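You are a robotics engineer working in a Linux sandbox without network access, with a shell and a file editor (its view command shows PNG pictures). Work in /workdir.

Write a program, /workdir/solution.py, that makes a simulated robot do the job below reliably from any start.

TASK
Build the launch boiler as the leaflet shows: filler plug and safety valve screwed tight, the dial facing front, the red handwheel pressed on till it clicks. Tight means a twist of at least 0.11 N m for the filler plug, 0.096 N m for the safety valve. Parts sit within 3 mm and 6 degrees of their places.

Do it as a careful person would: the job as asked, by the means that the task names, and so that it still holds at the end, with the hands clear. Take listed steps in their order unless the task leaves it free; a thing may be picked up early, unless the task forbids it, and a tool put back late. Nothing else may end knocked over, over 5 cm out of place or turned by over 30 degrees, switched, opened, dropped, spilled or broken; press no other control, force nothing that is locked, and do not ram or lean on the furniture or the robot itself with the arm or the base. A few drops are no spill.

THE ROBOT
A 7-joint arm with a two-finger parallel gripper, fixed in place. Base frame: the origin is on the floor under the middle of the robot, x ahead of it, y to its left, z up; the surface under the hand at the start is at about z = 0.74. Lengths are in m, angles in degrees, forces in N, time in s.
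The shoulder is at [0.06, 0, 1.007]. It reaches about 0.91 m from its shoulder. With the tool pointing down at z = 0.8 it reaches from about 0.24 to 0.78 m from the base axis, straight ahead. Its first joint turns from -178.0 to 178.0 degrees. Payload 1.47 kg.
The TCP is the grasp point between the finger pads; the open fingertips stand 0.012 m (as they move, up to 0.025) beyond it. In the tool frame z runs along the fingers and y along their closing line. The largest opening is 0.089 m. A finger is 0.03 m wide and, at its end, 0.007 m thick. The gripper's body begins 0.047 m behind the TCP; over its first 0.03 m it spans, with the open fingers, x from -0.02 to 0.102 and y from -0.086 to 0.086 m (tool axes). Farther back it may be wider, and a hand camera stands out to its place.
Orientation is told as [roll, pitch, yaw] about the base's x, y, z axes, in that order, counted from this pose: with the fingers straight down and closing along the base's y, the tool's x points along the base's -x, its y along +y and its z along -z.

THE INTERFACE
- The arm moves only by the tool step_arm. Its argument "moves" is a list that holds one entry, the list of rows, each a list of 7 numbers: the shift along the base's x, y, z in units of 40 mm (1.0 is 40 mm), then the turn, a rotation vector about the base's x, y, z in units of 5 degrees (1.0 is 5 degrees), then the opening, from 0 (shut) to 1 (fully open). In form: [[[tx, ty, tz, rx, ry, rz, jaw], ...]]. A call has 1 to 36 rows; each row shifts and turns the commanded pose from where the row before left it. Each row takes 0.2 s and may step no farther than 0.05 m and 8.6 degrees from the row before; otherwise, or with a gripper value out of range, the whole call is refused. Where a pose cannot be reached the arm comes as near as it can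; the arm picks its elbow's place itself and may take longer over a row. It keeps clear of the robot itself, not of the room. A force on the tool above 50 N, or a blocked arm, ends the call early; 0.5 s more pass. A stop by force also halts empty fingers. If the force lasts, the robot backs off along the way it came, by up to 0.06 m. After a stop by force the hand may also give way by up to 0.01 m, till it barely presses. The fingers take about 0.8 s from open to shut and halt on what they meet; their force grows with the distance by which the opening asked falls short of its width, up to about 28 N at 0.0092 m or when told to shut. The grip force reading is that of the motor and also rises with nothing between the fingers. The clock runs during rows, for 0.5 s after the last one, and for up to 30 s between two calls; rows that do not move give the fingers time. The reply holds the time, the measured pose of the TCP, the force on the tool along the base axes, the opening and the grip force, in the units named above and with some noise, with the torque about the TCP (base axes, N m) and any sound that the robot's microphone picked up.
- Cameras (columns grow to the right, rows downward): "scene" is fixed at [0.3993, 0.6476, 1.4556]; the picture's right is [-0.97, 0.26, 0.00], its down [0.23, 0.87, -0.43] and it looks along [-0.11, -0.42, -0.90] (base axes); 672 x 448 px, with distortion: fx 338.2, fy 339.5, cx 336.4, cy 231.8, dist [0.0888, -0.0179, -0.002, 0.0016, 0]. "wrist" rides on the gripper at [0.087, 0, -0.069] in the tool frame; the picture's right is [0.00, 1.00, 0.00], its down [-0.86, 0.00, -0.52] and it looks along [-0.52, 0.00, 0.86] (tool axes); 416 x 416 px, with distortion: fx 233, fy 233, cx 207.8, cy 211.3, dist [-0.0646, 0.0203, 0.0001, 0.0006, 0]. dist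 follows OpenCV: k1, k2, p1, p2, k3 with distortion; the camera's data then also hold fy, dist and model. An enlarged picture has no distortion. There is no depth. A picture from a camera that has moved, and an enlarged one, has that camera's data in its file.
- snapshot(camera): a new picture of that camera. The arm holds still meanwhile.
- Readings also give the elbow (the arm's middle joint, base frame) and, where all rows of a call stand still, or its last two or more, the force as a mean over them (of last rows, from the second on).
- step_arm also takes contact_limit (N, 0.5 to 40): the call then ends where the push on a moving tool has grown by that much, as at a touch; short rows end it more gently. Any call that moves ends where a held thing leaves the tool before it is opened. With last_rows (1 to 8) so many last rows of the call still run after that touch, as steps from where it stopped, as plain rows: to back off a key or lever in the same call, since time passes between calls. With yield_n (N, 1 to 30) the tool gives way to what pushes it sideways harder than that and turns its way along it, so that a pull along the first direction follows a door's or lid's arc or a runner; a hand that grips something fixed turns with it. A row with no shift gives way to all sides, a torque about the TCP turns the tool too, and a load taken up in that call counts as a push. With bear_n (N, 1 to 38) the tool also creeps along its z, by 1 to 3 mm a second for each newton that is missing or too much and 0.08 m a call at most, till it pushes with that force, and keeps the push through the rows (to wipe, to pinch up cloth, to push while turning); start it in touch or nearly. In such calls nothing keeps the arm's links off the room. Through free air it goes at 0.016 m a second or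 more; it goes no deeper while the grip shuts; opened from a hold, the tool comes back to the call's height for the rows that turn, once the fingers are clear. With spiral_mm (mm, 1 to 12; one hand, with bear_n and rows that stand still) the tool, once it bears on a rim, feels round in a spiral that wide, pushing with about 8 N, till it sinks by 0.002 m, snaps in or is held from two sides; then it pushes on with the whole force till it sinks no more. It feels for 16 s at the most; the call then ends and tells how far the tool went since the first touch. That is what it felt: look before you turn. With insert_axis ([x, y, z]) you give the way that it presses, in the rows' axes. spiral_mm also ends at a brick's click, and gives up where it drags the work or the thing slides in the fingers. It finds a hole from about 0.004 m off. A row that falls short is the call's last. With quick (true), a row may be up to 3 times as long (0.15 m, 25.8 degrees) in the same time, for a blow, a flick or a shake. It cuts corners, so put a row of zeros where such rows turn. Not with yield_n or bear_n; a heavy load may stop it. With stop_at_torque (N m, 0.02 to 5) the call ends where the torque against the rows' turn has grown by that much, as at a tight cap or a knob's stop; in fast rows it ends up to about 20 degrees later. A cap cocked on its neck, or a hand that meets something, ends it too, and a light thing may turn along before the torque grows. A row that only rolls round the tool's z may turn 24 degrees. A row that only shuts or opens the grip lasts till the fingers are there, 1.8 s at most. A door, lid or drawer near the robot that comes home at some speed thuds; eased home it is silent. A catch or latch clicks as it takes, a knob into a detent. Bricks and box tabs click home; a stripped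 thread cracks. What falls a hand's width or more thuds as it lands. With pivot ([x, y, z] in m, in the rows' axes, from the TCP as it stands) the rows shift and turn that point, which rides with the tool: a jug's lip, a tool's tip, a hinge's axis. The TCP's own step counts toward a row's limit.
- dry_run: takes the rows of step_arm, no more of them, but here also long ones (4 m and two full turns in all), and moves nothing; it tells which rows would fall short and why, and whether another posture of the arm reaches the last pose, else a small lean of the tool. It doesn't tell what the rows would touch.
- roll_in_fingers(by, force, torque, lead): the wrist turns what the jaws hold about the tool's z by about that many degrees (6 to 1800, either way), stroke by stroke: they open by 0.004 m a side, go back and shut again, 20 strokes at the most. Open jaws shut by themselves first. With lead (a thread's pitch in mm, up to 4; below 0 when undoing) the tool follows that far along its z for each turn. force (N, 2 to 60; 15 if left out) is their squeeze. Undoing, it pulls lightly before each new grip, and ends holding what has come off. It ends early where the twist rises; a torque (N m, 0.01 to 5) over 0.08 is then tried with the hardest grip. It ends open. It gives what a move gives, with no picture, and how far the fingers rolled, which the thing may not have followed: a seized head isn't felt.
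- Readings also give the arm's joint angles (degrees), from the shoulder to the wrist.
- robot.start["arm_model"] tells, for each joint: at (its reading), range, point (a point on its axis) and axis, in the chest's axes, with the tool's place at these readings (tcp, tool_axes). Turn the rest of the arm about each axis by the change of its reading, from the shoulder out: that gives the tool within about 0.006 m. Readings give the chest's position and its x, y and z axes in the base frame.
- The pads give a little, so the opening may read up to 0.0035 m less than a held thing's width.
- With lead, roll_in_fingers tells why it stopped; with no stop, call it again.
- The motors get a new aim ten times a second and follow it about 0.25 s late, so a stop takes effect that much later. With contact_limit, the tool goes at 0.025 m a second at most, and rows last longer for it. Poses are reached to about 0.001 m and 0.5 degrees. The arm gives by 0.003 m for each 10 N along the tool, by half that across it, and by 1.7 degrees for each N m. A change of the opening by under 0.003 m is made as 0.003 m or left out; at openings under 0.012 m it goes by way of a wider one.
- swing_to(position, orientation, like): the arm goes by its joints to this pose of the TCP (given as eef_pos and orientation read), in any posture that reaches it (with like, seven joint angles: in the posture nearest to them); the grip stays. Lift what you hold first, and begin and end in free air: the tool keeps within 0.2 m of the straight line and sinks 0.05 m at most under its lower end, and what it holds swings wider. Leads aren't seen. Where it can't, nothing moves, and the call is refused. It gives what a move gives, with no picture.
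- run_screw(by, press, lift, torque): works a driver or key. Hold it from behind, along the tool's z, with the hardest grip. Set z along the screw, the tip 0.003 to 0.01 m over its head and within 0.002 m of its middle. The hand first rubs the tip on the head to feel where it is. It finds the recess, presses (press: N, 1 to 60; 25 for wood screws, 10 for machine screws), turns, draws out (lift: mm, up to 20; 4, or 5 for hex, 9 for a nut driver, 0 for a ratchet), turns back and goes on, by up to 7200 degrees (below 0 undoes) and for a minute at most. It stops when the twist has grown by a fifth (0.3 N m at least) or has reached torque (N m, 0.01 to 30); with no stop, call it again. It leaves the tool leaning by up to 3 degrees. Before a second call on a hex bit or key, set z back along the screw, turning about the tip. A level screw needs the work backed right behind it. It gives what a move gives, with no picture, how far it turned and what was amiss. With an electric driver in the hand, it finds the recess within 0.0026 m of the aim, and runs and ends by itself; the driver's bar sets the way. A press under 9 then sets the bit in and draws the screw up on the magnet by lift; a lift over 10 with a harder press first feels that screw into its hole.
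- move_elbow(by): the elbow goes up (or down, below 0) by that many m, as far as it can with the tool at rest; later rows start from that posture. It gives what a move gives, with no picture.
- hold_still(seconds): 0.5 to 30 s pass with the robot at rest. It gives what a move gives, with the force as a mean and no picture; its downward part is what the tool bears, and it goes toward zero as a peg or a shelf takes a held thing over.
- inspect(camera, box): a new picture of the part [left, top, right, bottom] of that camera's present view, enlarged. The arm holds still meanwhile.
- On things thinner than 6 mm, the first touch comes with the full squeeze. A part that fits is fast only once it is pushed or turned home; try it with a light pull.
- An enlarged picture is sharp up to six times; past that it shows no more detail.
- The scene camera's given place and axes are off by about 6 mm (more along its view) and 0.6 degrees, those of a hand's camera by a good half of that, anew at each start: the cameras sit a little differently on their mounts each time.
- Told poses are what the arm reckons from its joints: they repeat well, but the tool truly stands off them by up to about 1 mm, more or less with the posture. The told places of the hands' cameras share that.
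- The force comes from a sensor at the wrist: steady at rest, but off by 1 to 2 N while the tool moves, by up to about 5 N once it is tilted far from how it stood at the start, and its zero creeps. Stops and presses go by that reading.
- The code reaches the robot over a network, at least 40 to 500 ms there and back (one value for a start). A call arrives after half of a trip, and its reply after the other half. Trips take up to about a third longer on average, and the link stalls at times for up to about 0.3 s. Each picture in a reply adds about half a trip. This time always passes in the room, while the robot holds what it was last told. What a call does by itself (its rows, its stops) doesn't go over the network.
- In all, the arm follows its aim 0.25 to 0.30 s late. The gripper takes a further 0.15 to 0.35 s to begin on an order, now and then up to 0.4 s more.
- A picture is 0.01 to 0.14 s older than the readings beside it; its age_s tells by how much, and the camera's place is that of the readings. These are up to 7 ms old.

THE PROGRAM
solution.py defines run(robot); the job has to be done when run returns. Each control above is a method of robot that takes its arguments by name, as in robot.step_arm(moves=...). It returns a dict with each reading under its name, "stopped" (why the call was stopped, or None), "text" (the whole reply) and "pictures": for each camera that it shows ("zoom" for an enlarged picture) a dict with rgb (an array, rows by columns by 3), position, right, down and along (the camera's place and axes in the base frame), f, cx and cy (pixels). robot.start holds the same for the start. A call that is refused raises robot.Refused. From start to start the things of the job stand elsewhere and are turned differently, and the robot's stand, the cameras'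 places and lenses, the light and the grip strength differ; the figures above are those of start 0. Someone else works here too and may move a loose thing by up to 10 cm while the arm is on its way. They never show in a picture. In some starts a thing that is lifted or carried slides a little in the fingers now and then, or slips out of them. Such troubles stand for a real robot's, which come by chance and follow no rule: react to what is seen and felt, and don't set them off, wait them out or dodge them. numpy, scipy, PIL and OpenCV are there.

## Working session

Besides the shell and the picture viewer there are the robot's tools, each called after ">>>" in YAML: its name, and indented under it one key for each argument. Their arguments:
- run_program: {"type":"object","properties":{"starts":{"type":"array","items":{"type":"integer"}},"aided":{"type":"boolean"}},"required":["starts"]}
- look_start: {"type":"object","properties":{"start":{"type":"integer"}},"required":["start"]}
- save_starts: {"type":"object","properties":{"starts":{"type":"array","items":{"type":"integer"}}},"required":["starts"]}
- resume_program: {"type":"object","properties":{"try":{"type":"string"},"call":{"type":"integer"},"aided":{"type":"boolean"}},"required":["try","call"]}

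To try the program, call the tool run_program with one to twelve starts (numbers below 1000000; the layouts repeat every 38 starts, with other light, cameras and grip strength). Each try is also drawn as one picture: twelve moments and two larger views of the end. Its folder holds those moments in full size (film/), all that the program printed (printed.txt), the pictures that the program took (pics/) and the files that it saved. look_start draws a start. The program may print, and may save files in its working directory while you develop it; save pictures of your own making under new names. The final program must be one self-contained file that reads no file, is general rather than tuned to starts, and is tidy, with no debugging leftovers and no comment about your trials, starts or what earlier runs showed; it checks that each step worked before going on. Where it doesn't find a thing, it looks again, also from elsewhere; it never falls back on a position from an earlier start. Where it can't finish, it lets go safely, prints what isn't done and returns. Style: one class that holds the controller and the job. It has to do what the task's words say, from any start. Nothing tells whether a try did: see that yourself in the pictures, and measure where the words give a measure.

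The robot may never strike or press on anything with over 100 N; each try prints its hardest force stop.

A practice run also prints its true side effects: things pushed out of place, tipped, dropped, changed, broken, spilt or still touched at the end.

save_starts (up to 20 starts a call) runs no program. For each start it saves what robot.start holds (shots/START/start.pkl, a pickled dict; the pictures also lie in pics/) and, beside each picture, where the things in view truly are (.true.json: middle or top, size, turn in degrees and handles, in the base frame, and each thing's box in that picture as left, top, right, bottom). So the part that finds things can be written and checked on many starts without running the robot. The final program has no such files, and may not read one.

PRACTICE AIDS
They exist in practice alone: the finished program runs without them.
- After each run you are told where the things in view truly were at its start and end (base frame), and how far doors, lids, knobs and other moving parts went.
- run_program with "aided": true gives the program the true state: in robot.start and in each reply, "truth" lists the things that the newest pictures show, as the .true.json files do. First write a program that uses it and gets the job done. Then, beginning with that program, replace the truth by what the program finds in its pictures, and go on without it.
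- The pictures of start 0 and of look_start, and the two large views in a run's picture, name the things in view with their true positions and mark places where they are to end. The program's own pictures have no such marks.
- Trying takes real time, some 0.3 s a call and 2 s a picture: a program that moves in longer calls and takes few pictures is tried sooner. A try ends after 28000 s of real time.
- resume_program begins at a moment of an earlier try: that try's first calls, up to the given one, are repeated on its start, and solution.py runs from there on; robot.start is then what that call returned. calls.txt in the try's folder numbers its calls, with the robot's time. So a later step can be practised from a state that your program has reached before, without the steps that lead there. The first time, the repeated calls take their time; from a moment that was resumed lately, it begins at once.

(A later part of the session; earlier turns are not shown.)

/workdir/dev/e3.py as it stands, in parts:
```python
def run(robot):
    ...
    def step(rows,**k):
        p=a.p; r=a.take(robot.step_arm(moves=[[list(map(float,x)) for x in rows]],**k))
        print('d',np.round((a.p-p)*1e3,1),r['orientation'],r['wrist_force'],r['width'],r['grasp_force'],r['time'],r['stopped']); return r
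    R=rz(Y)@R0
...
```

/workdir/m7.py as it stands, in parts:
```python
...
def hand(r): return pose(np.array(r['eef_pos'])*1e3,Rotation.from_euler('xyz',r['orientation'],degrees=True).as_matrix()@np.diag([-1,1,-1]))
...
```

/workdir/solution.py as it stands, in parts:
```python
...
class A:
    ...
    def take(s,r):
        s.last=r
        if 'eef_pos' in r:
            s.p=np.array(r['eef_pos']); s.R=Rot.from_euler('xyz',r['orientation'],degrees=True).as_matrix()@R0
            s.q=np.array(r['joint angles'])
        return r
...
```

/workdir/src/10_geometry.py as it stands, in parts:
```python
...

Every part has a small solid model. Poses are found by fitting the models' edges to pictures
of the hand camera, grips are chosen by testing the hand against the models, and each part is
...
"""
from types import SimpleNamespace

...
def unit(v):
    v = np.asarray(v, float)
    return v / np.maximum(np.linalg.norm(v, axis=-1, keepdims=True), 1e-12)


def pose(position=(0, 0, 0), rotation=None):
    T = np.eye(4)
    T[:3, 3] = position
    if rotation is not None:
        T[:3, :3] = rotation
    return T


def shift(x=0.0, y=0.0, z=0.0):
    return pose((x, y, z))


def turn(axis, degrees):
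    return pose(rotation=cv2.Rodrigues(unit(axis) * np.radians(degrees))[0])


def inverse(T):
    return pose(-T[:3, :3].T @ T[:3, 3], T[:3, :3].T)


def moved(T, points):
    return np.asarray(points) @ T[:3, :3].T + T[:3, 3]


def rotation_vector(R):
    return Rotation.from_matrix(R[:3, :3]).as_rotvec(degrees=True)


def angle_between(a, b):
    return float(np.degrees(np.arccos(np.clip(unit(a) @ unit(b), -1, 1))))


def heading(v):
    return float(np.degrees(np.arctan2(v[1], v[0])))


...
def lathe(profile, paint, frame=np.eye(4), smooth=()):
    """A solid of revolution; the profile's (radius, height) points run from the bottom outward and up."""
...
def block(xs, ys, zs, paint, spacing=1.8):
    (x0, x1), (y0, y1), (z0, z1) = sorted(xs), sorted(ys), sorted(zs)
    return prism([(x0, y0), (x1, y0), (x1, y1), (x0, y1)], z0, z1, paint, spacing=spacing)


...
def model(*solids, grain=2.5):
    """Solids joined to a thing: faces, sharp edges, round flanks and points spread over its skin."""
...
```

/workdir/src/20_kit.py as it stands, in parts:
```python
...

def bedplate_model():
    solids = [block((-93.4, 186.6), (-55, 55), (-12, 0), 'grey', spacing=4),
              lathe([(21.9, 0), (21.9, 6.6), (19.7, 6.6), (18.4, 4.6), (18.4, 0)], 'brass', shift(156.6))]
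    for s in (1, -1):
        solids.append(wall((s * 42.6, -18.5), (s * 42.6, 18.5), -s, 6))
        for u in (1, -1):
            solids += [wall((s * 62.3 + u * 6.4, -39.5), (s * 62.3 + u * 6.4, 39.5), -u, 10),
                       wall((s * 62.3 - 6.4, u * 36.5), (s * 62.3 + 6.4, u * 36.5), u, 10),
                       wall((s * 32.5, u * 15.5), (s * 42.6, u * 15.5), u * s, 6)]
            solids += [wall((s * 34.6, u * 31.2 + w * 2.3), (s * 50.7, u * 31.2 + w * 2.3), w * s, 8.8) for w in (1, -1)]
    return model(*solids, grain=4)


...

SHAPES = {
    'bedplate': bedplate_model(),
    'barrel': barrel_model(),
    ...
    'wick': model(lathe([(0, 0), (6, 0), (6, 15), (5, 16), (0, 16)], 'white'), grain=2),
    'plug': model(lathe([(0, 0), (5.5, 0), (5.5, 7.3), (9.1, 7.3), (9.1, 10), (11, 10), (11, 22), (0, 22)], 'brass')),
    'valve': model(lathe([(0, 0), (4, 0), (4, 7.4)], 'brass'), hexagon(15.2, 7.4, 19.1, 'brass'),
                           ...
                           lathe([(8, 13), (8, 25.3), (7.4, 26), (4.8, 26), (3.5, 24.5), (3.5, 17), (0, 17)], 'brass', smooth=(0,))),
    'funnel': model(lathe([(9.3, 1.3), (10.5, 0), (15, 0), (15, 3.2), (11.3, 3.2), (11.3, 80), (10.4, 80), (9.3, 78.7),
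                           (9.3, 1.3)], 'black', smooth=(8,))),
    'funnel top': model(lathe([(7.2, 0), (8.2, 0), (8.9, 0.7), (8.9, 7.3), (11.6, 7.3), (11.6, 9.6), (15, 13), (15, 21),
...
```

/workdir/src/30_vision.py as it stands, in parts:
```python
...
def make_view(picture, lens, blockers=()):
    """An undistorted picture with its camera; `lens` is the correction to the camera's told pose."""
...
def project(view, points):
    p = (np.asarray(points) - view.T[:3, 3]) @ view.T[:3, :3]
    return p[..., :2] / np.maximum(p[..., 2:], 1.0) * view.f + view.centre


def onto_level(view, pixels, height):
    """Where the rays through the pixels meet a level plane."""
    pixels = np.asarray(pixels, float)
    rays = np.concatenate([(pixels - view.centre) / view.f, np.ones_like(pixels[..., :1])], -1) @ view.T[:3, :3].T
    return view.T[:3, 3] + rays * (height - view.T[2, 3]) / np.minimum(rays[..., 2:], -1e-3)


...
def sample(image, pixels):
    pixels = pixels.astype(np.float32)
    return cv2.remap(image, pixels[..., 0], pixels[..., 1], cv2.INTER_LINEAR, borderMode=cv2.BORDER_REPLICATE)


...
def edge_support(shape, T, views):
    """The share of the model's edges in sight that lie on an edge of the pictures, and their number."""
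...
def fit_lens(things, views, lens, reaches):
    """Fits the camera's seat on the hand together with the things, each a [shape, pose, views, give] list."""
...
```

View /workdir/v/a.png

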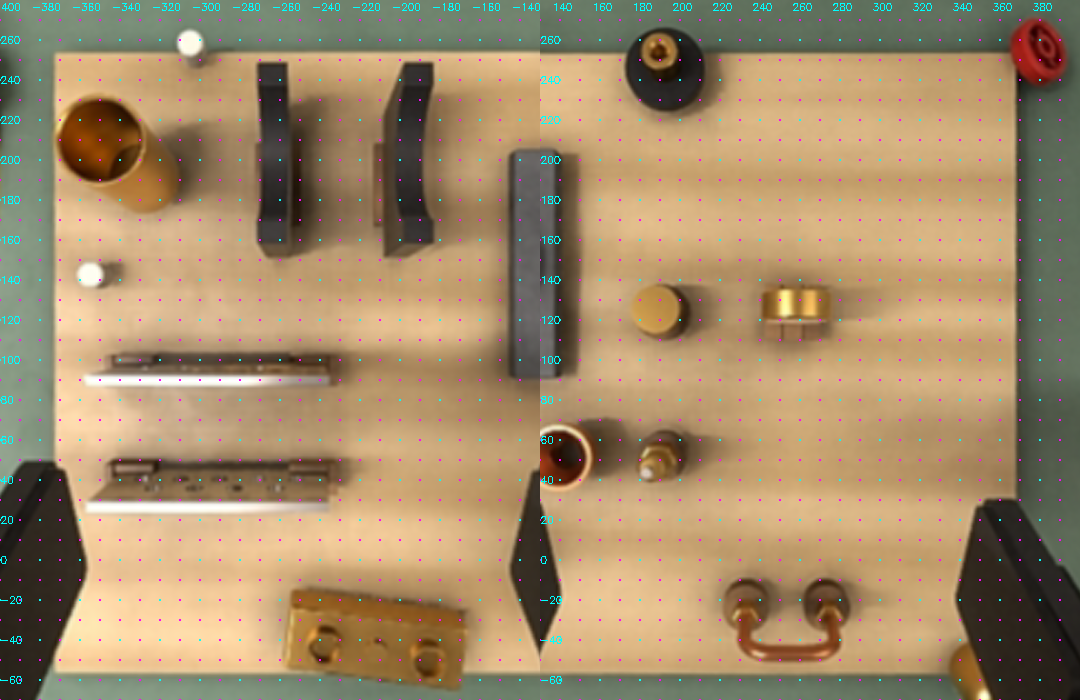

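```bash
cd /workdir; python3 - <<'E'
s=open('src/20_kit.py').read()
s=s.replace("block((-93.4, 186.6), (-55, 55)","block((-97.6, 186.6), (-55, 55)")
s=s.replace("(0, 0), (5.5, 0), (5.5, 7.3), (9.1, 7.3), (9.1, 10)","(0, 0), (5.5, 0), (5.5, 7), (9, 7), (9, 10)")
s=s.replace("(9.3, 1.3), (10.5, 0), (15, 0), (15, 3.2), (11.3, 3.2), (11.3, 80), (10.4, 80), (9.3, 78.7),\n                           (9.3, 1.3)","(9.2, 1.3), (10.5, 0), (14.8, 0), (14.8, 3.3), (11.2, 3.3), (11.2, 80), (10.4, 80), (9.2, 78.7),\n                           (9.2, 1.3)")
s=s.replace('''SHAPES = {
''','''def rack_model():
    """The holders on the board, in the board's frame: on its top, under the middle of the bedplate's sockets."""
    solids = [lathe([(outer, 0), (outer, 9), (inner, 9), (inner, 2), (0, 2)], 'brown', shift(x, y))
              for x, y, outer, inner in ((236.9, -23.2, 12, 6), (236.9, -91.3, 11, 4.5),
                                         (277.3, -167, 10, 3.5), (317.3, -167, 10, 3.5))]
    for s in (1, -1):
        solids += [block((300.2 + s * 4.3, 300.2 + s * 12.3), (-35.6, -11), (0, 9), 'brown'),
                   block((296, 304.4), (-23.3 + s * 4.3, -23.3 + s * 12.3), (0, 9), 'brown')]
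        solids += [block((x + s * 6.4, x + s * 11), (20, 60), (0, 8), 'brown') for x in (-158, -216.5)]
        for u in (1, -1):
            solids += [block((-243.2 + s * 35, -243.2 + s * 55), (y + u * 2.3, y + u * 6.5), (0, 9), 'brown') for y in (-51.5, -103)]
            solids += [block((31 + s * 56, 31 + s * 68), (-146 + u * 28, -146 + u * 36), (0, 28), 'brown'),
                       block((31 + s * 28, 31 + s * 44), (-146 + u * 27.5, -146 + u * 38), (0, 20), 'brown')]
    return model(*solids)


BOARD_THICKNESS = 12
SHAPES = {
    'board': model(block((-328.2, 412.3), (-202.3, 107.7), (-BOARD_THICKNESS, 0), 'wood', spacing=4), grain=1000),
    'racks': rack_model(),
''')
open('src/20_kit.py','w').write(s)
E
cat > src/25_robot.py <<'E'
# ------------------------------------------------------------------ hand and arm

OPEN = 88.9
TOOL_DOWN = pose(rotation=np.diag([-1.0, 1.0, -1.0]))


def tip_reach(width):
    """How far the fingertips stand beyond the TCP; they swing on links."""
    return np.sqrt(55 ** 2 - (width / 2 - 9) ** 2) - 29.8


def finger_boxes(width):
    """One finger's pad, plate and rib, as (x, y, z) ranges in the tool's frame."""
    y, z = width / 2, tip_reach(width)
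    return [((-15, 15), (y, y + 2.1), (z - 38, z - 1.5)), ((-16, 16), (y + 2.1, y + 6.7), (z - 37, z)),
            ((-7.5, 7.5), (y + 6.7, y + 11.5), (z - 38, z - 9))]


def hand_boxes(width):
    """The half of the hand that lies at positive y, from the finger to the wrist."""
    y, z = width / 2, tip_reach(width)
    return np.array(finger_boxes(width) + [
        ((-16, 16), (y + 1, y + 19), (z - 56, z - 36)), ((-16, 16), (min(y, 12), y + 19), (-60, z - 50)),
        ((-16, 16), (0, y + 42), (-100, z - 54)), ((-24, 24), (0, 55), (-77, -47)), ((-39, 39), (0, 60), (-150, -77)),
        ((-52, 52), (0, 66), (-290, -150)), ((66, 118), (0, 19), (-112, -57)), ((30, 80), (0, 9), (-135, -75))])


@lru_cache(64)
def hand_model(width, boxes=8):
    return model(*[block(x, np.multiply(y, s), z, 'black', spacing=1.8 if boxes <= 3 else 30)
                   for x, y, z in hand_boxes(width)[:boxes] for s in (1, -1)], grain=1000)


def hand_gap(tool, width, cloud, boxes=slice(None)):
    """The least distance between the hand and the points; below zero where they are inside it."""
    p = (cloud - tool[:3, 3]) @ tool[:3, :3]
    p[:, 1] = abs(p[:, 1])
    p = p[(p[:, 2] < 45) & (p[:, 1] < 105) & (p[:, 0] > -70) & (p[:, 0] < 135)]
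    gap = 15.0
    for low, high in hand_boxes(width)[boxes].transpose(0, 2, 1):
        near = p[(p[:, 2] > low[2] - gap) & (p[:, 2] < high[2] + gap)]
        if len(near):
            gap = min(gap, np.maximum(low - near, near - high).max(1).min())
    return gap


def hand_corners(width):
    corners = np.array([np.meshgrid(*box) for box in hand_boxes(width)]).reshape(-1, 3, 8).transpose(0, 2, 1).reshape(-1, 3)
    return np.vstack([corners, corners * (1, -1, 1)])


def arm_model(start):
    told = start['arm_model']
    chest = pose(np.array(start['chest position']) * 1000, np.array(start['chest axes']).T)
    limits = np.array(told['range'], float) + (4, -4)
    limits[3, 0] = 26
    tool = pose(np.array(told['tcp']) * 1000, Rotation.from_matrix(np.array(told['tool_axes']).T).as_matrix())
    return SimpleNamespace(at=np.array(told['at']), limits=limits, points=moved(chest, np.array(told['point']) * 1000),
                           axes=unit(np.array(told['axis']) @ chest[:3, :3].T), tool=chest @ tool)


def forward(arm, joints):
    """The tool's pose, and a point and the axis of each joint."""
    R, t = np.eye(3), np.zeros(3)
    points, axes = np.empty((7, 3)), np.empty((7, 3))
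    for k, vector in enumerate(arm.axes * np.radians(joints - arm.at)[:, None]):
        points[k], axes[k] = R @ arm.points[k] + t, R @ arm.axes[k]
        R = R @ cv2.Rodrigues(vector)[0]
        t = points[k] - R @ arm.points[k]
    return pose(t, R) @ arm.tool, points, axes


def joints_for(arm, tool, seed=None):
    """Joint angles that reach the pose with the elbow up, or None."""
    if seed is None:
        wrist = tool[:3, 3] - 250 * tool[:3, 2] - arm.points[0]
        joints = np.array([heading(wrist), 10, 0, 110, 0, 60, 0.0])
        rest = forward(arm, joints)[0][:3, :3].T @ tool[:3, :3]
        joints[6] = heading((rest[0, 0] + rest[1, 1], rest[1, 0] - rest[0, 1]))
    else:
        joints = np.array(seed, float)
    ease = np.array([1, 1, 0.4, 1, 1, 1, 1])
    for _ in range(30):
        now, points, axes = forward(arm, joints)
        error = np.r_[tool[:3, 3] - now[:3, 3], 300 * cv2.Rodrigues(tool[:3, :3] @ now[:3, :3].T)[0].ravel()]
        if np.linalg.norm(error) < 0.3:
            if seed is None:
                joints[6] = (joints[6] + 180) % 360 - 180
            return joints if arm.limits[6, 0] < joints[6] < arm.limits[6, 1] else None
        J = np.vstack([np.cross(axes, now[:3, 3] - points).T, 300 * axes.T]) * ease
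        step = ease * (J.T @ np.linalg.solve(J @ J.T + 30 * np.eye(6), error))
        joints += np.degrees(step) * min(1, 0.5 / abs(step).max())
        joints[:6] = np.clip(joints[:6], *arm.limits[:6].T)
    return None


def awkwardness(joints):
    """How near a posture comes to the limits of the wrist and elbow, and to the wrist's dead point."""
    if joints is None:
        return np.inf
    return (max(0, abs(joints[6]) - 130) / 20 + max(0, 45 - joints[3]) / 20 + max(0, joints[3] - 160) / 10
            + max(0, 25 - joints[5]) / 12 + max(0, abs(joints[4]) - 60) / 30)


def between(a, b, step=12.0, step_degrees=4.0):
    """Poses on the straight way from a to b, with b but without a."""
    way, vector = b[:3, 3] - a[:3, 3], cv2.Rodrigues(b[:3, :3] @ a[:3, :3].T)[0].ravel()
    count = max(1, int(np.ceil(max(np.linalg.norm(way) / step, np.degrees(np.linalg.norm(vector)) / step_degrees))))
    return [pose(a[:3, 3] + way * s, cv2.Rodrigues(vector * s)[0] @ a[:3, :3]) for s in np.arange(1, count + 1) / count]


E
sed -i 's/^from types import SimpleNamespace/from functools import lru_cache\nfrom types import SimpleNamespace/' src/10_geometry.py
cat > src/35_finding.py <<'E'
# ------------------------------------------------------------------ finding things

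def top_view(view, frame, xs, ys, image=None):
    """The picture laid onto the plane z = 0 of the frame, and where it shows that plane."""
    grid = np.stack([*np.meshgrid(xs, ys), np.zeros((len(ys), len(xs)))], -1)
    pixels = project(view, moved(frame, grid))
    ahead = moved(inverse(view.T) @ frame, grid)[..., 2] > 1
    return sample(view.tones if image is None else image, pixels), ahead & (sample(open_pixels(view), pixels) > 0.99)


def open_pixels(view):
    """1 where the picture is not covered by the hand."""
    mask = np.zeros(view.rgb.shape[:2], np.uint8)
    mask[2:-2, 2:-2] = 1
    shape, T = view.blockers[0]
    for face in project(view, moved(T, shape.faces)):
        cv2.fillConvexPoly(mask, face.clip(-20000, 20000).astype(np.int32), 0)
    return cv2.erode(mask, np.ones((5, 5), np.uint8)).astype(np.float32)


def bedplate_guesses(view, height, count=3):
    """Poses at which a dull, dark oblong of the bedplate's size stands out from warm, bright ground."""
    middle = onto_level(view, view.centre, height)
    plate, steps = SHAPES['bedplate'], np.arange(-600, 600, 5.0)
    inside = np.zeros((30, 64), np.float32)
    inside[4:-4, 4:-4] = 1
    guesses = []
    for yaw in range(0, 180, 4):
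        frame = pose(middle) @ turn(Z, yaw)
        tones, seen = top_view(view, frame, steps, steps)
        score = sum(cv2.matchTemplate(-np.ascontiguousarray(channel), inside, cv2.TM_CCOEFF_NORMED)
                    for channel in (tones[..., 0], tones[..., 1] + tones[..., 2]))
        score[cv2.matchTemplate(seen.astype(np.float32), inside, cv2.TM_CCORR) < 0.85 * inside.sum()] = -1
        row, column = np.unravel_index(score.argmax(), score.shape)
        guesses.append((score.max(), frame @ shift(steps[column] + 31.5 * 5, steps[row] + 14.5 * 5)))
    guesses.sort(key=lambda guess: -guess[0])
    return [T @ turn(Z, flip) @ shift(-plate.middle[0]) for _, T in guesses[:count] for flip in (0, 180)]


E
cat > src/50_control.py <<'E'
# ------------------------------------------------------------------ the job

class Setback(Exception):
    """A step did not work out; the message says why."""


class BoilerBuilder:
    """Drives the arm and builds the boiler."""

    def __init__(self, robot):
        self.robot = robot
        self.arm = arm_model(robot.start)
        self.note(robot.start)
        self.opening = OPEN
        self.lens = np.eye(4)
        self.mounts = [inverse(self.tool) @ make_view(robot.start['pictures']['wrist'], self.lens).told]
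        self.mount = self.mounts[0]
        self.table = 740.0
        self.things = {}
        self.held = None
        self.clutter = np.zeros((0, 3))

    # -------------------------------------------------------------- moving

    def note(self, reply):
        self.reply = reply
        self.tool = pose(np.array(reply['eef_pos']) * 1000,
                         Rotation.from_euler('xyz', reply['orientation'], degrees=True).as_matrix()) @ TOOL_DOWN
        self.joints = np.array(reply['joint angles'], float)
        self.width = reply['width'] * 1000
        self.force = np.array(reply['wrist_force'], float)
        return reply

    def rows_to(self, poses, start):
        rows = []
        for T in poses:
            rows.append([*((T[:3, 3] - start[:3, 3]) / 40).tolist(),
                         *(rotation_vector(T[:3, :3] @ start[:3, :3].T) / 5).tolist(), float(self.opening / OPEN)])
            start = T
        return rows

    def follow(self, poses, step=40.0, rest=1, **options):
        """Moves the tool through the poses; gives the reason if it was stopped on the way."""
        way = [self.tool]
        for T in poses:
            way += between(way[-1], T, step, 8.0)
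        rows = self.rows_to(way[1:] + way[-1:] * rest, self.tool)
        for first in range(0, len(rows), 36):
            stopped = self.note(self.robot.step_arm(moves=[rows[first:first + 36]], **options))['stopped']
            if stopped:
                return stopped
        return None

    def off_by(self, tool):
        away = inverse(tool) @ self.tool
        return max(np.linalg.norm(away[:3, 3]), np.linalg.norm(rotation_vector(away)))

    def settle_at(self, tool, within=0.6):
        """Steps to a pose close by until the readings agree with it."""
        for _ in range(3):
            if self.off_by(tool) <= within or self.follow([tool], step=10):
                break

    def set_opening(self, opening):
        self.opening = float(np.clip(opening, 0, OPEN))
        self.follow([self.tool], rest=2)

    def obstacles(self, *without):
        """Points on everything that stands on the table."""
        return np.vstack([self.clutter] + [moved(thing.T, thing.shape.cloud) for thing in self.things.values()
                                           if thing.T is not None and thing is not self.held
                                           and not any(thing is other for other in without)])

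    def ground_gap(self, points):
        """The least height of the points over the board or the table."""
        level = np.full(len(points), self.table)
        if 'board' in self.things:
            board = self.things['board']
            p = moved(inverse(board.T), points)[:, :2]
            level[((p > board.shape.low[:2] - 1) & (p < board.shape.high[:2] + 1)).all(1)] += BOARD_THICKNESS
        return (points[:, 2] - level).min()

    def room_at(self, tool, width, cloud):
        """The hand's clearance at a pose."""
        return min(hand_gap(tool, width, cloud), self.ground_gap(moved(tool, hand_corners(width))))

    def is_free(self, way, cloud, margin=8.0):
        """Whether hand, load and forearm keep clear along a way of (tool pose, joints)."""
        for tool, joints in way:
            if self.room_at(tool, self.opening, cloud) < margin:
                return False
            if self.held is not None:
                T, shape = tool @ self.held.grip, self.held.shape
                p = moved(inverse(T), cloud)
                if (np.maximum(shape.low - p, p - shape.high).max(1) < margin).any() \
                        or self.ground_gap(moved(T, shape.cloud)) < margin:
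                    return False
            if joints is not None and not self.forearm_is_clear(joints, cloud):
                return False
        return True

    def forearm_is_clear(self, joints, cloud):
        points = forward(self.arm, joints)[1]
        links = np.vstack([np.linspace(points[3], points[5], 8), points[6:]])
        high = cloud[cloud[:, 2] > links[:, 2].min() - 85]
        return links[:, 2].min() > self.table + 95 and not (np.linalg.norm(high[:, None] - links, axis=2) < 85).any()

    def raised(self, tool, height, seed):
        """A reachable pose over the given one, drawn toward the robot if need be, and its joints."""
        inward = unit((self.arm.points[0] - tool[:3, 3]) * (1, 1, 0))
        for pull in (0, 20, 45, 80, 120):
            T = pose(Z * max(0, height - tool[2, 3]) + inward * pull) @ tool
            joints = joints_for(self.arm, T, seed)
            if joints is not None:
                return T, joints
        return None

    def route(self, goal):
        """A clear way to the goal: up as far as is needed, across as the joints turn, and down."""
        end = joints_for(self.arm, goal)
        if end is None:
            return None
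        cloud = self.obstacles()
        for height in self.table + np.array([0, 90, 130, 170, 210, 250, 290, 340]):
            first, last = self.raised(self.tool, height, self.joints), self.raised(goal, height, end)
            if first is None or last is None:
                continue
            count = int(max(np.linalg.norm(last[0][:3, 3] - first[0][:3, 3]) / 15, abs(last[1] - first[1]).max() / 4)) + 1
            across = [(forward(self.arm, q)[0], q) for q in np.linspace(first[1], last[1], count + 1)[1:]]
            if self.is_free(across[1:-1], cloud) and self.is_free(
                    [(T, None) for T in between(self.tool, first[0])[1:] + between(last[0], goal)[:-1]], cloud, 1.0):
                return [first[0]] + [T for T, _ in across[1:-1:2]] + [last[0], goal]
        return None

    def travel(self, goal, speed=40.0):
        """Takes the tool through free air to the goal."""
        for attempt in range(3):
            way = self.route(goal)
            stopped = self.follow(way, step=speed) if way else 'no clear way'
            if not stopped and self.off_by(goal) < 4:
                return
            print('travel:', stopped, np.round(self.joints), np.round(joints_for(self.arm, goal) if way else 0))  # DEV
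            if attempt < 2:
                self.reset_posture(goal)
        raise Setback(f'the arm did not get there ({stopped})')

    def reset_posture(self, goal):
        """Rises, and swings by the joints to an elbow-up posture high over the goal."""
        first = self.raised(self.tool, self.table + 320, self.joints)
        if first is not None:
            self.follow([self.tool @ shift(z=-min(30.0, max(0.0, first[0][2, 3] - self.tool[2, 3]))), first[0]])
        last = self.raised(goal, self.table + 340, None)
        if last is not None and self.tool[2, 3] > self.table + 220:
            T, joints = last
            orientation = Rotation.from_matrix((T @ TOOL_DOWN)[:3, :3]).as_euler('xyz', degrees=True)
            try:
                self.note(self.robot.swing_to(position=(T[:3, 3] / 1000).tolist(), orientation=orientation.tolist(),
                                              like=joints.tolist()))
            except self.robot.Refused:
                pass

    # -------------------------------------------------------------- looking

    def look(self, points=None):
        """A picture from the hand's camera, enlarged about the points."""
        wrist = self.robot.start['pictures']['wrist']
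        size = np.array(wrist['rgb'].shape[1::-1])
        low, high = np.zeros(2), size
        if points is not None:
            p = moved(inverse(self.tool @ self.mount @ self.lens), points)
            p = p[:, :2] / np.maximum(p[:, 2:], 1.0)
            square = np.minimum((p ** 2).sum(1, keepdims=True), 2.0)
            pixels = p * (1 + wrist['dist'][0] * square + wrist['dist'][1] * square ** 2) * wrist['f'] + (wrist['cx'], wrist['cy'])
            pixels = pixels.clip(0, size)
            side = np.clip(np.ptp(pixels, axis=0).max() + 8, 70, size.min())
            low = np.clip((pixels.min(0) + pixels.max(0) - side) / 2, 0, size - side)
            high = low + side
        picture = self.robot.inspect(camera='wrist', box=[int(v) for v in (*low, *high)])['pictures']['zoom']
        view = make_view(picture, self.lens)
        if len(self.mounts) < 30:
            self.mounts.append(inverse(self.tool) @ view.told)
            self.mount = pose(np.median([T[:3, 3] for T in self.mounts], axis=0),
                              Rotation.from_matrix([T[:3, :3] for T in self.mounts]).mean().as_matrix())
        view.tool, view.width = view.told @ inverse(self.mount), self.width
        view.blockers = [(hand_model(round(self.width, 1)), view.tool)]
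        self.keep(view, picture)  # DEV
        return view

    def viewpoint(self, target, azimuth, elevation, distance, aside=6.0):
        """The tool pose from which the camera looks at the target along the azimuth, so steeply down."""
        slope = angle_between(self.mount[:3, 2], Z)
        R = turn(Z, azimuth) @ turn(Y, elevation - 90 + slope + aside - 12) @ TOOL_DOWN
        ray = (turn(Z, azimuth) @ turn(Y, elevation))[:3, 0]
        return pose(np.asarray(target) - ray * distance - R[:3, :3] @ self.mount[:3, 3]) @ R

    def go_to_viewpoint(self, target, azimuth, elevation, distance):
        """Goes to the clear and comfortable viewpoint that comes nearest to the one asked for."""
        cloud, choices = self.obstacles(), []
        for swerve in (0, 20, -20, 45, -45, 75, -75):
            for flatter in (0, 10, 20, -10):
                for farther in (0, 50):
                    tool = self.viewpoint(target, azimuth + swerve, elevation - flatter, distance + farther)
                    choices.append((abs(swerve) / 30 + abs(flatter) / 12 + farther / 50, tool))
        best = (np.inf, None)
        for cost, tool in sorted(choices, key=lambda choice: choice[0]):
            if cost < best[0]:
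                joints = joints_for(self.arm, tool)
                if cost + awkwardness(joints) < best[0] and self.is_free([(tool, joints)], cloud, 14):
                    best = (cost + awkwardness(joints), tool)
        if best[1] is None:
            raise Setback('no place to look from')
        self.travel(best[1])

    def add(self, name, kind, T):
        self.things[name] = SimpleNamespace(name=name, kind=kind, shape=SHAPES[kind], T=T, built=False, grip=None)
        return self.things[name]

    def find_bedplate(self):
        """Looks over the table from high up, from one place after another, until the bedplate is seen."""
        shape, height = SHAPES['bedplate'], self.table + 2 * BOARD_THICKNESS
        for k, (azimuth, radius) in enumerate(((30, 500), (0, 520), (55, 500), (-30, 520), (80, 480))):
            target = moved(turn(Z, azimuth), (radius, 0, height))
            tool = self.viewpoint(target, azimuth + (100, 80)[k % 2], 75, 470)
            if k == 0:
                self.reset_posture(tool)
            self.travel(tool)
            view = self.look()
            guesses = bedplate_guesses(view, height)
            view = self.look(moved(guesses[0], shape.cloud * 1.3))
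            fits = [fit(shape, T, [view], (9, 7, 5, 4, 3, 2), (15, 15, 1, 0.1, 0.1, 8)) for T in guesses]
            T = max(fits, key=lambda T: edge_support(shape, T, [view])[0])
            print('bedplate', np.round([edge_support(shape, T, [view])[0] for T in fits], 2))  # DEV
            if edge_support(shape, T, [view])[0] > 0.5:
                self.add('bedplate', 'bedplate', T)
                self.add('board', 'board', T @ shift(z=-BOARD_THICKNESS))
                return
        raise Setback('the bedplate was not found')

    def calibrate(self):
        """Finds how the camera sits on the hand, from the fingers and from views round the bedplate."""
        bedplate = self.things['bedplate']
        target, yaw = moved(bedplate.T, (20, -10, 0)), heading(bedplate.T[:3, 0])
        views, finger_views = [], []
        for azimuth, elevation in ((180, 88), (180, 48), (-90, 86), (0, 48), (0, 88), (-90, 64)):
            self.go_to_viewpoint(target, yaw + azimuth, elevation, 260)
            views.append(self.look(moved(bedplate.T, bedplate.shape.cloud * 1.1)))
        self.go_to_viewpoint(moved(bedplate.T, (-170, -60, 0)), yaw + 180, 60, 260)  # DEV
        for opening in (OPEN, 50, 20):
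            self.set_opening(opening)
            fingers = hand_model(round(self.width, 1), 3).points
            finger_views += [self.look(moved(self.tool, fingers[fingers[:, 1] * s > 0])) for s in (1, -1)]
        self.set_opening(OPEN)
        things = [[bedplate.shape, bedplate.T, views, (8, 8, 8, 1, 1, 3)]]
        self.lens = fit_lens(things, views, self.lens, (9, 9, 7, 5, 4, 3, 2, 1.5, 1, 0.7, 0.5))
        bedplate.T = things[0][1]
        self.things['board'].T = bedplate.T @ shift(z=-BOARD_THICKNESS)
        self.table = bedplate.T[2, 3] - 2 * BOARD_THICKNESS
        print('lens', self.lens[:3, 3], rotation_vector(self.lens), bedplate.T[:3, 3], edge_support(bedplate.shape, bedplate.T, views))  # DEV

    def sweep(self):
        """Pictures of the whole board and the table round it, each spot from two or more sides."""
        board = self.things['board'].T
        yaw, views = heading(board[:3, 0]), []
        for xs, azimuth in (((-270, -40, 190, 350), 180), ((350, 150, -70, -290), 0)):
            for x in xs:
                self.go_to_viewpoint(moved(board, (x, -30, 0)), yaw + azimuth, 70, 400)
                for y in (-135, 75):
                    views.append(self.look(moved(board, [(x + dx, y + dy, 0) for dx in (-140, 140) for dy in (-130, 130)])))
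        return views

E
cat > dev/keep.py <<'E'
    def keep(self, view, picture):
        if not hasattr(self, 'kept'): self.kept = []
        self.kept.append(dict(picture={k: v for k, v in picture.items()}, tool=view.tool, width=view.width, tag=getattr(self, 'tag', ''), lens=self.lens, mount=self.mount))

    def dump(self, **more):
        import pickle
        pickle.dump(dict(kept=self.kept, lens=self.lens, mount=self.mount, table=self.table, things={n: t.T for n, t in self.things.items()}, start={k: v for k, v in self.robot.start.items() if k != 'pictures'}, **more), open('log.pkl', 'wb'))

E
cat > dev/run_survey.py <<'E'

def run(robot):
    b = BoilerBuilder(robot)
    try:
        b.tag = 'find'; b.find_bedplate()
        board = b.things['board'].T
        b.clutter = moved(board, np.array([(x, y, z) for x in range(-350, 400, 15) for y, z in [(y, 90) for y in range(-220, 200, 15)] + [(170 + 0.4 * z, z) for z in range(0, 300, 15)]], float))
        b.tag = 'cal'; b.calibrate()
        b.tag = 'sweep'; b.sweep()
    finally:
        b.dump()
E
cat src/*.py dev/keep.py dev/run_survey.py > solution.py
```

```text
(no output)
```

>>> run_program:
  starts: [39,33]

```text
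start 39: the program crashed; ended at 32 s after 17 calls; force stops 0; side effects: none; picture: runs/010_start39/film.png
truly, at the start (base frame, m): spirit burner middle [0.291, 0.315, 0.764], turned -166.0 degrees; ceramic wick middle [0.399, 0.124, 0.76], turned -135.0 degrees; black boiler saddle middle [0.533, 0.175, 0.781], turned -90.0 degrees; pierced side shield middle [0.39, 0.26, 0.777], turned -90.0 degrees; ceramic wick middle [0.276, 0.239, 0.746], turned 91.0 degrees; black boiler saddle middle [0.533, 0.233, 0.781], turned -90.0 degrees; pierced side shield middle [0.442, 0.26, 0.777], turned -90.0 degrees; copper boiler barrel middle [0.347, -0.027, 0.793], turned -90.0 degrees; brass steam dome middle [0.388, -0.352, 0.773], turned 54.0 degrees; pressure dial middle [0.47, -0.283, 0.778], turned -90.0 degrees; black funnel middle [0.587, -0.209, 0.792], turned 37.0 degrees; copper funnel top middle [0.581, -0.148, 0.762], turned -84.0 degrees; oil separator middle [0.327, 0.138, 0.783], turned 126.0 degrees; black separator top middle [0.586, -0.058, 0.765], turned -59.0 degrees; copper exhaust bend middle [0.327, -0.28, 0.777], turned -90.0 degrees; filler plug middle [0.47, -0.22, 0.765], turned -90.0 degrees
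truly, at the end (base frame, m): spirit burner middle [0.291, 0.315, 0.764], turned -166.0 degrees; ceramic wick middle [0.399, 0.124, 0.76], turned -135.0 degrees; black boiler saddle middle [0.533, 0.175, 0.781], turned -90.0 degrees; pierced side shield middle [0.39, 0.26, 0.777], turned -90.0 degrees; ceramic wick middle [0.276, 0.239, 0.746], turned 91.0 degrees; black boiler saddle middle [0.533, 0.233, 0.781], turned -90.0 degrees; pierced side shield middle [0.442, 0.26, 0.777], turned -90.0 degrees; copper boiler barrel middle [0.347, -0.027, 0.793], turned -90.0 degrees; brass steam dome middle [0.388, -0.352, 0.773], turned 54.0 degrees; pressure dial middle [0.47, -0.283, 0.778], turned -90.0 degrees; black funnel middle [0.587, -0.209, 0.792], turned 37.0 degrees; copper funnel top middle [0.581, -0.148, 0.762], turned -84.0 degrees; oil separator middle [0.327, 0.138, 0.783], turned 126.0 degrees; black separator top middle [0.586, -0.058, 0.765], turned -59.0 degrees; copper exhaust bend middle [0.327, -0.28, 0.777], turned -90.0 degrees; filler plug middle [0.47, -0.22, 0.765], turned -90.0 degrees
bedplate [0.21 0.22 0.   0.   0.14 0.16]
bedplate [0.22 0.47 0.22 0.47 0.13 0.26]
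bedplate [0.23 0.22 0.2  0.22 0.22 0.19]
bedplate [0.22 0.22 0.21 0.3  0.15 0.15]
bedplate [0.18 0.18 0.19 0.18 0.23 0.2 ]
Traceback (most recent call last):
  File "solution.py", line 883, in run
    b.tag = 'find'; b.find_bedplate()
                    ~~~~~~~~~~~~~~~^^
  File "solution.py", line 837, in find_bedplate
    raise Setback('the bedplate was not found')
<run_path>.Setback: the bedplate was not found

start 33: the program crashed; ended at 33 s after 17 calls; force stops 0; side effects: none; picture: runs/010_start33/film.png
truly, at the start (base frame, m): spirit burner middle [0.269, 0.466, 0.764], turned 5.0 degrees; ceramic wick middle [0.374, 0.508, 0.76], turned -135.0 degrees; black boiler saddle middle [0.43, 0.607, 0.781], turned -45.0 degrees; pierced side shield middle [0.269, 0.566, 0.777], turned -45.0 degrees; ceramic wick middle [0.373, 0.545, 0.76], turned 64.0 degrees; black boiler saddle middle [0.389, 0.648, 0.781], turned -45.0 degrees; pierced side shield middle [0.305, 0.602, 0.777], turned -45.0 degrees; copper boiler barrel middle [0.442, 0.332, 0.793], turned -45.0 degrees; brass steam dome middle [0.662, 0.082, 0.773], turned -85.0 degrees; pressure dial middle [0.709, 0.238, 0.778], turned -45.0 degrees; black funnel middle [0.745, 0.354, 0.792], turned 44.0 degrees; copper funnel top middle [0.636, 0.483, 0.762], turned -71.0 degrees; oil separator middle [0.327, 0.651, 0.783], turned 4.0 degrees; black separator top middle [0.544, 0.218, 0.765], turned 139.0 degrees; copper exhaust bend middle [0.606, 0.139, 0.777], turned -45.0 degrees; filler plug middle [0.665, 0.283, 0.765], turned -45.0 degrees
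truly, at the end (base frame, m): spirit burner middle [0.269, 0.466, 0.764], turned 5.0 degrees; ceramic wick middle [0.374, 0.508, 0.76], turned -135.0 degrees; black boiler saddle middle [0.43, 0.607, 0.781], turned -45.0 degrees; pierced side shield middle [0.269, 0.566, 0.777], turned -45.0 degrees; ceramic wick middle [0.373, 0.545, 0.76], turned 64.0 degrees; black boiler saddle middle [0.389, 0.648, 0.781], turned -45.0 degrees; pierced side shield middle [0.305, 0.602, 0.777], turned -45.0 degrees; copper boiler barrel middle [0.442, 0.332, 0.793], turned -45.0 degrees; brass steam dome middle [0.662, 0.082, 0.773], turned -85.0 degrees; pressure dial middle [0.709, 0.238, 0.778], turned -45.0 degrees; black funnel middle [0.745, 0.354, 0.792], turned 44.0 degrees; copper funnel top middle [0.636, 0.483, 0.762], turned -71.0 degrees; oil separator middle [0.327, 0.651, 0.783], turned 4.0 degrees; black separator top middle [0.544, 0.218, 0.765], turned 139.0 degrees; copper exhaust bend middle [0.606, 0.139, 0.777], turned -45.0 degrees; filler plug middle [0.665, 0.283, 0.765], turned -45.0 degrees
bedplate [0.21 0.29 0.21 0.39 0.13 0.2 ]
bedplate [0.17 0.21 0.12 0.26 0.13 0.22]
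bedplate [0.21 0.22 0.19 0.22 0.14 0.19]
bedplate [0.2  0.18 0.18 0.17 0.16 0.16]
bedplate [0.15 0.14 0.16 0.15 0.18 0.14]
Traceback (most recent call last):
  File "solution.py", line 883, in run
    b.tag = 'find'; b.find_bedplate()
                    ~~~~~~~~~~~~~~~^^
  File "solution.py", line 837, in find_bedplate
    raise Setback('the bedplate was not found')
<run_path>.Setback: the bedplate was not found
```

```bash
cd /workdir && ls && ls src dev runs && wc -l src/*
```

```text
dev
dv.py
lens007.pkl
lens009.pkl
m1.py
m2.py
m3.py
m4.py
m5.py
m6.py
m7.py
m8.py
mont.py
obs.pkl
pics
runs
shots
solution.py
src
start0
tab.py
tab2.py
v
dev:
base.py
e1.py
e2.py
e3.py
e4.py
keep.py
run_survey.py

runs:
002_start1
004_start4
005_start19
006_start23
007_start23
008_start4
009_start31
009_start32
009_start4
010_start33
010_start39

src:
10_geometry.py
20_kit.py
25_robot.py
30_vision.py
35_finding.py
50_control.py
  190 src/10_geometry.py
  117 src/20_kit.py
  111 src/25_robot.py
  143 src/30_vision.py
   39 src/35_finding.py
  270 src/50_control.py
  870 total
```

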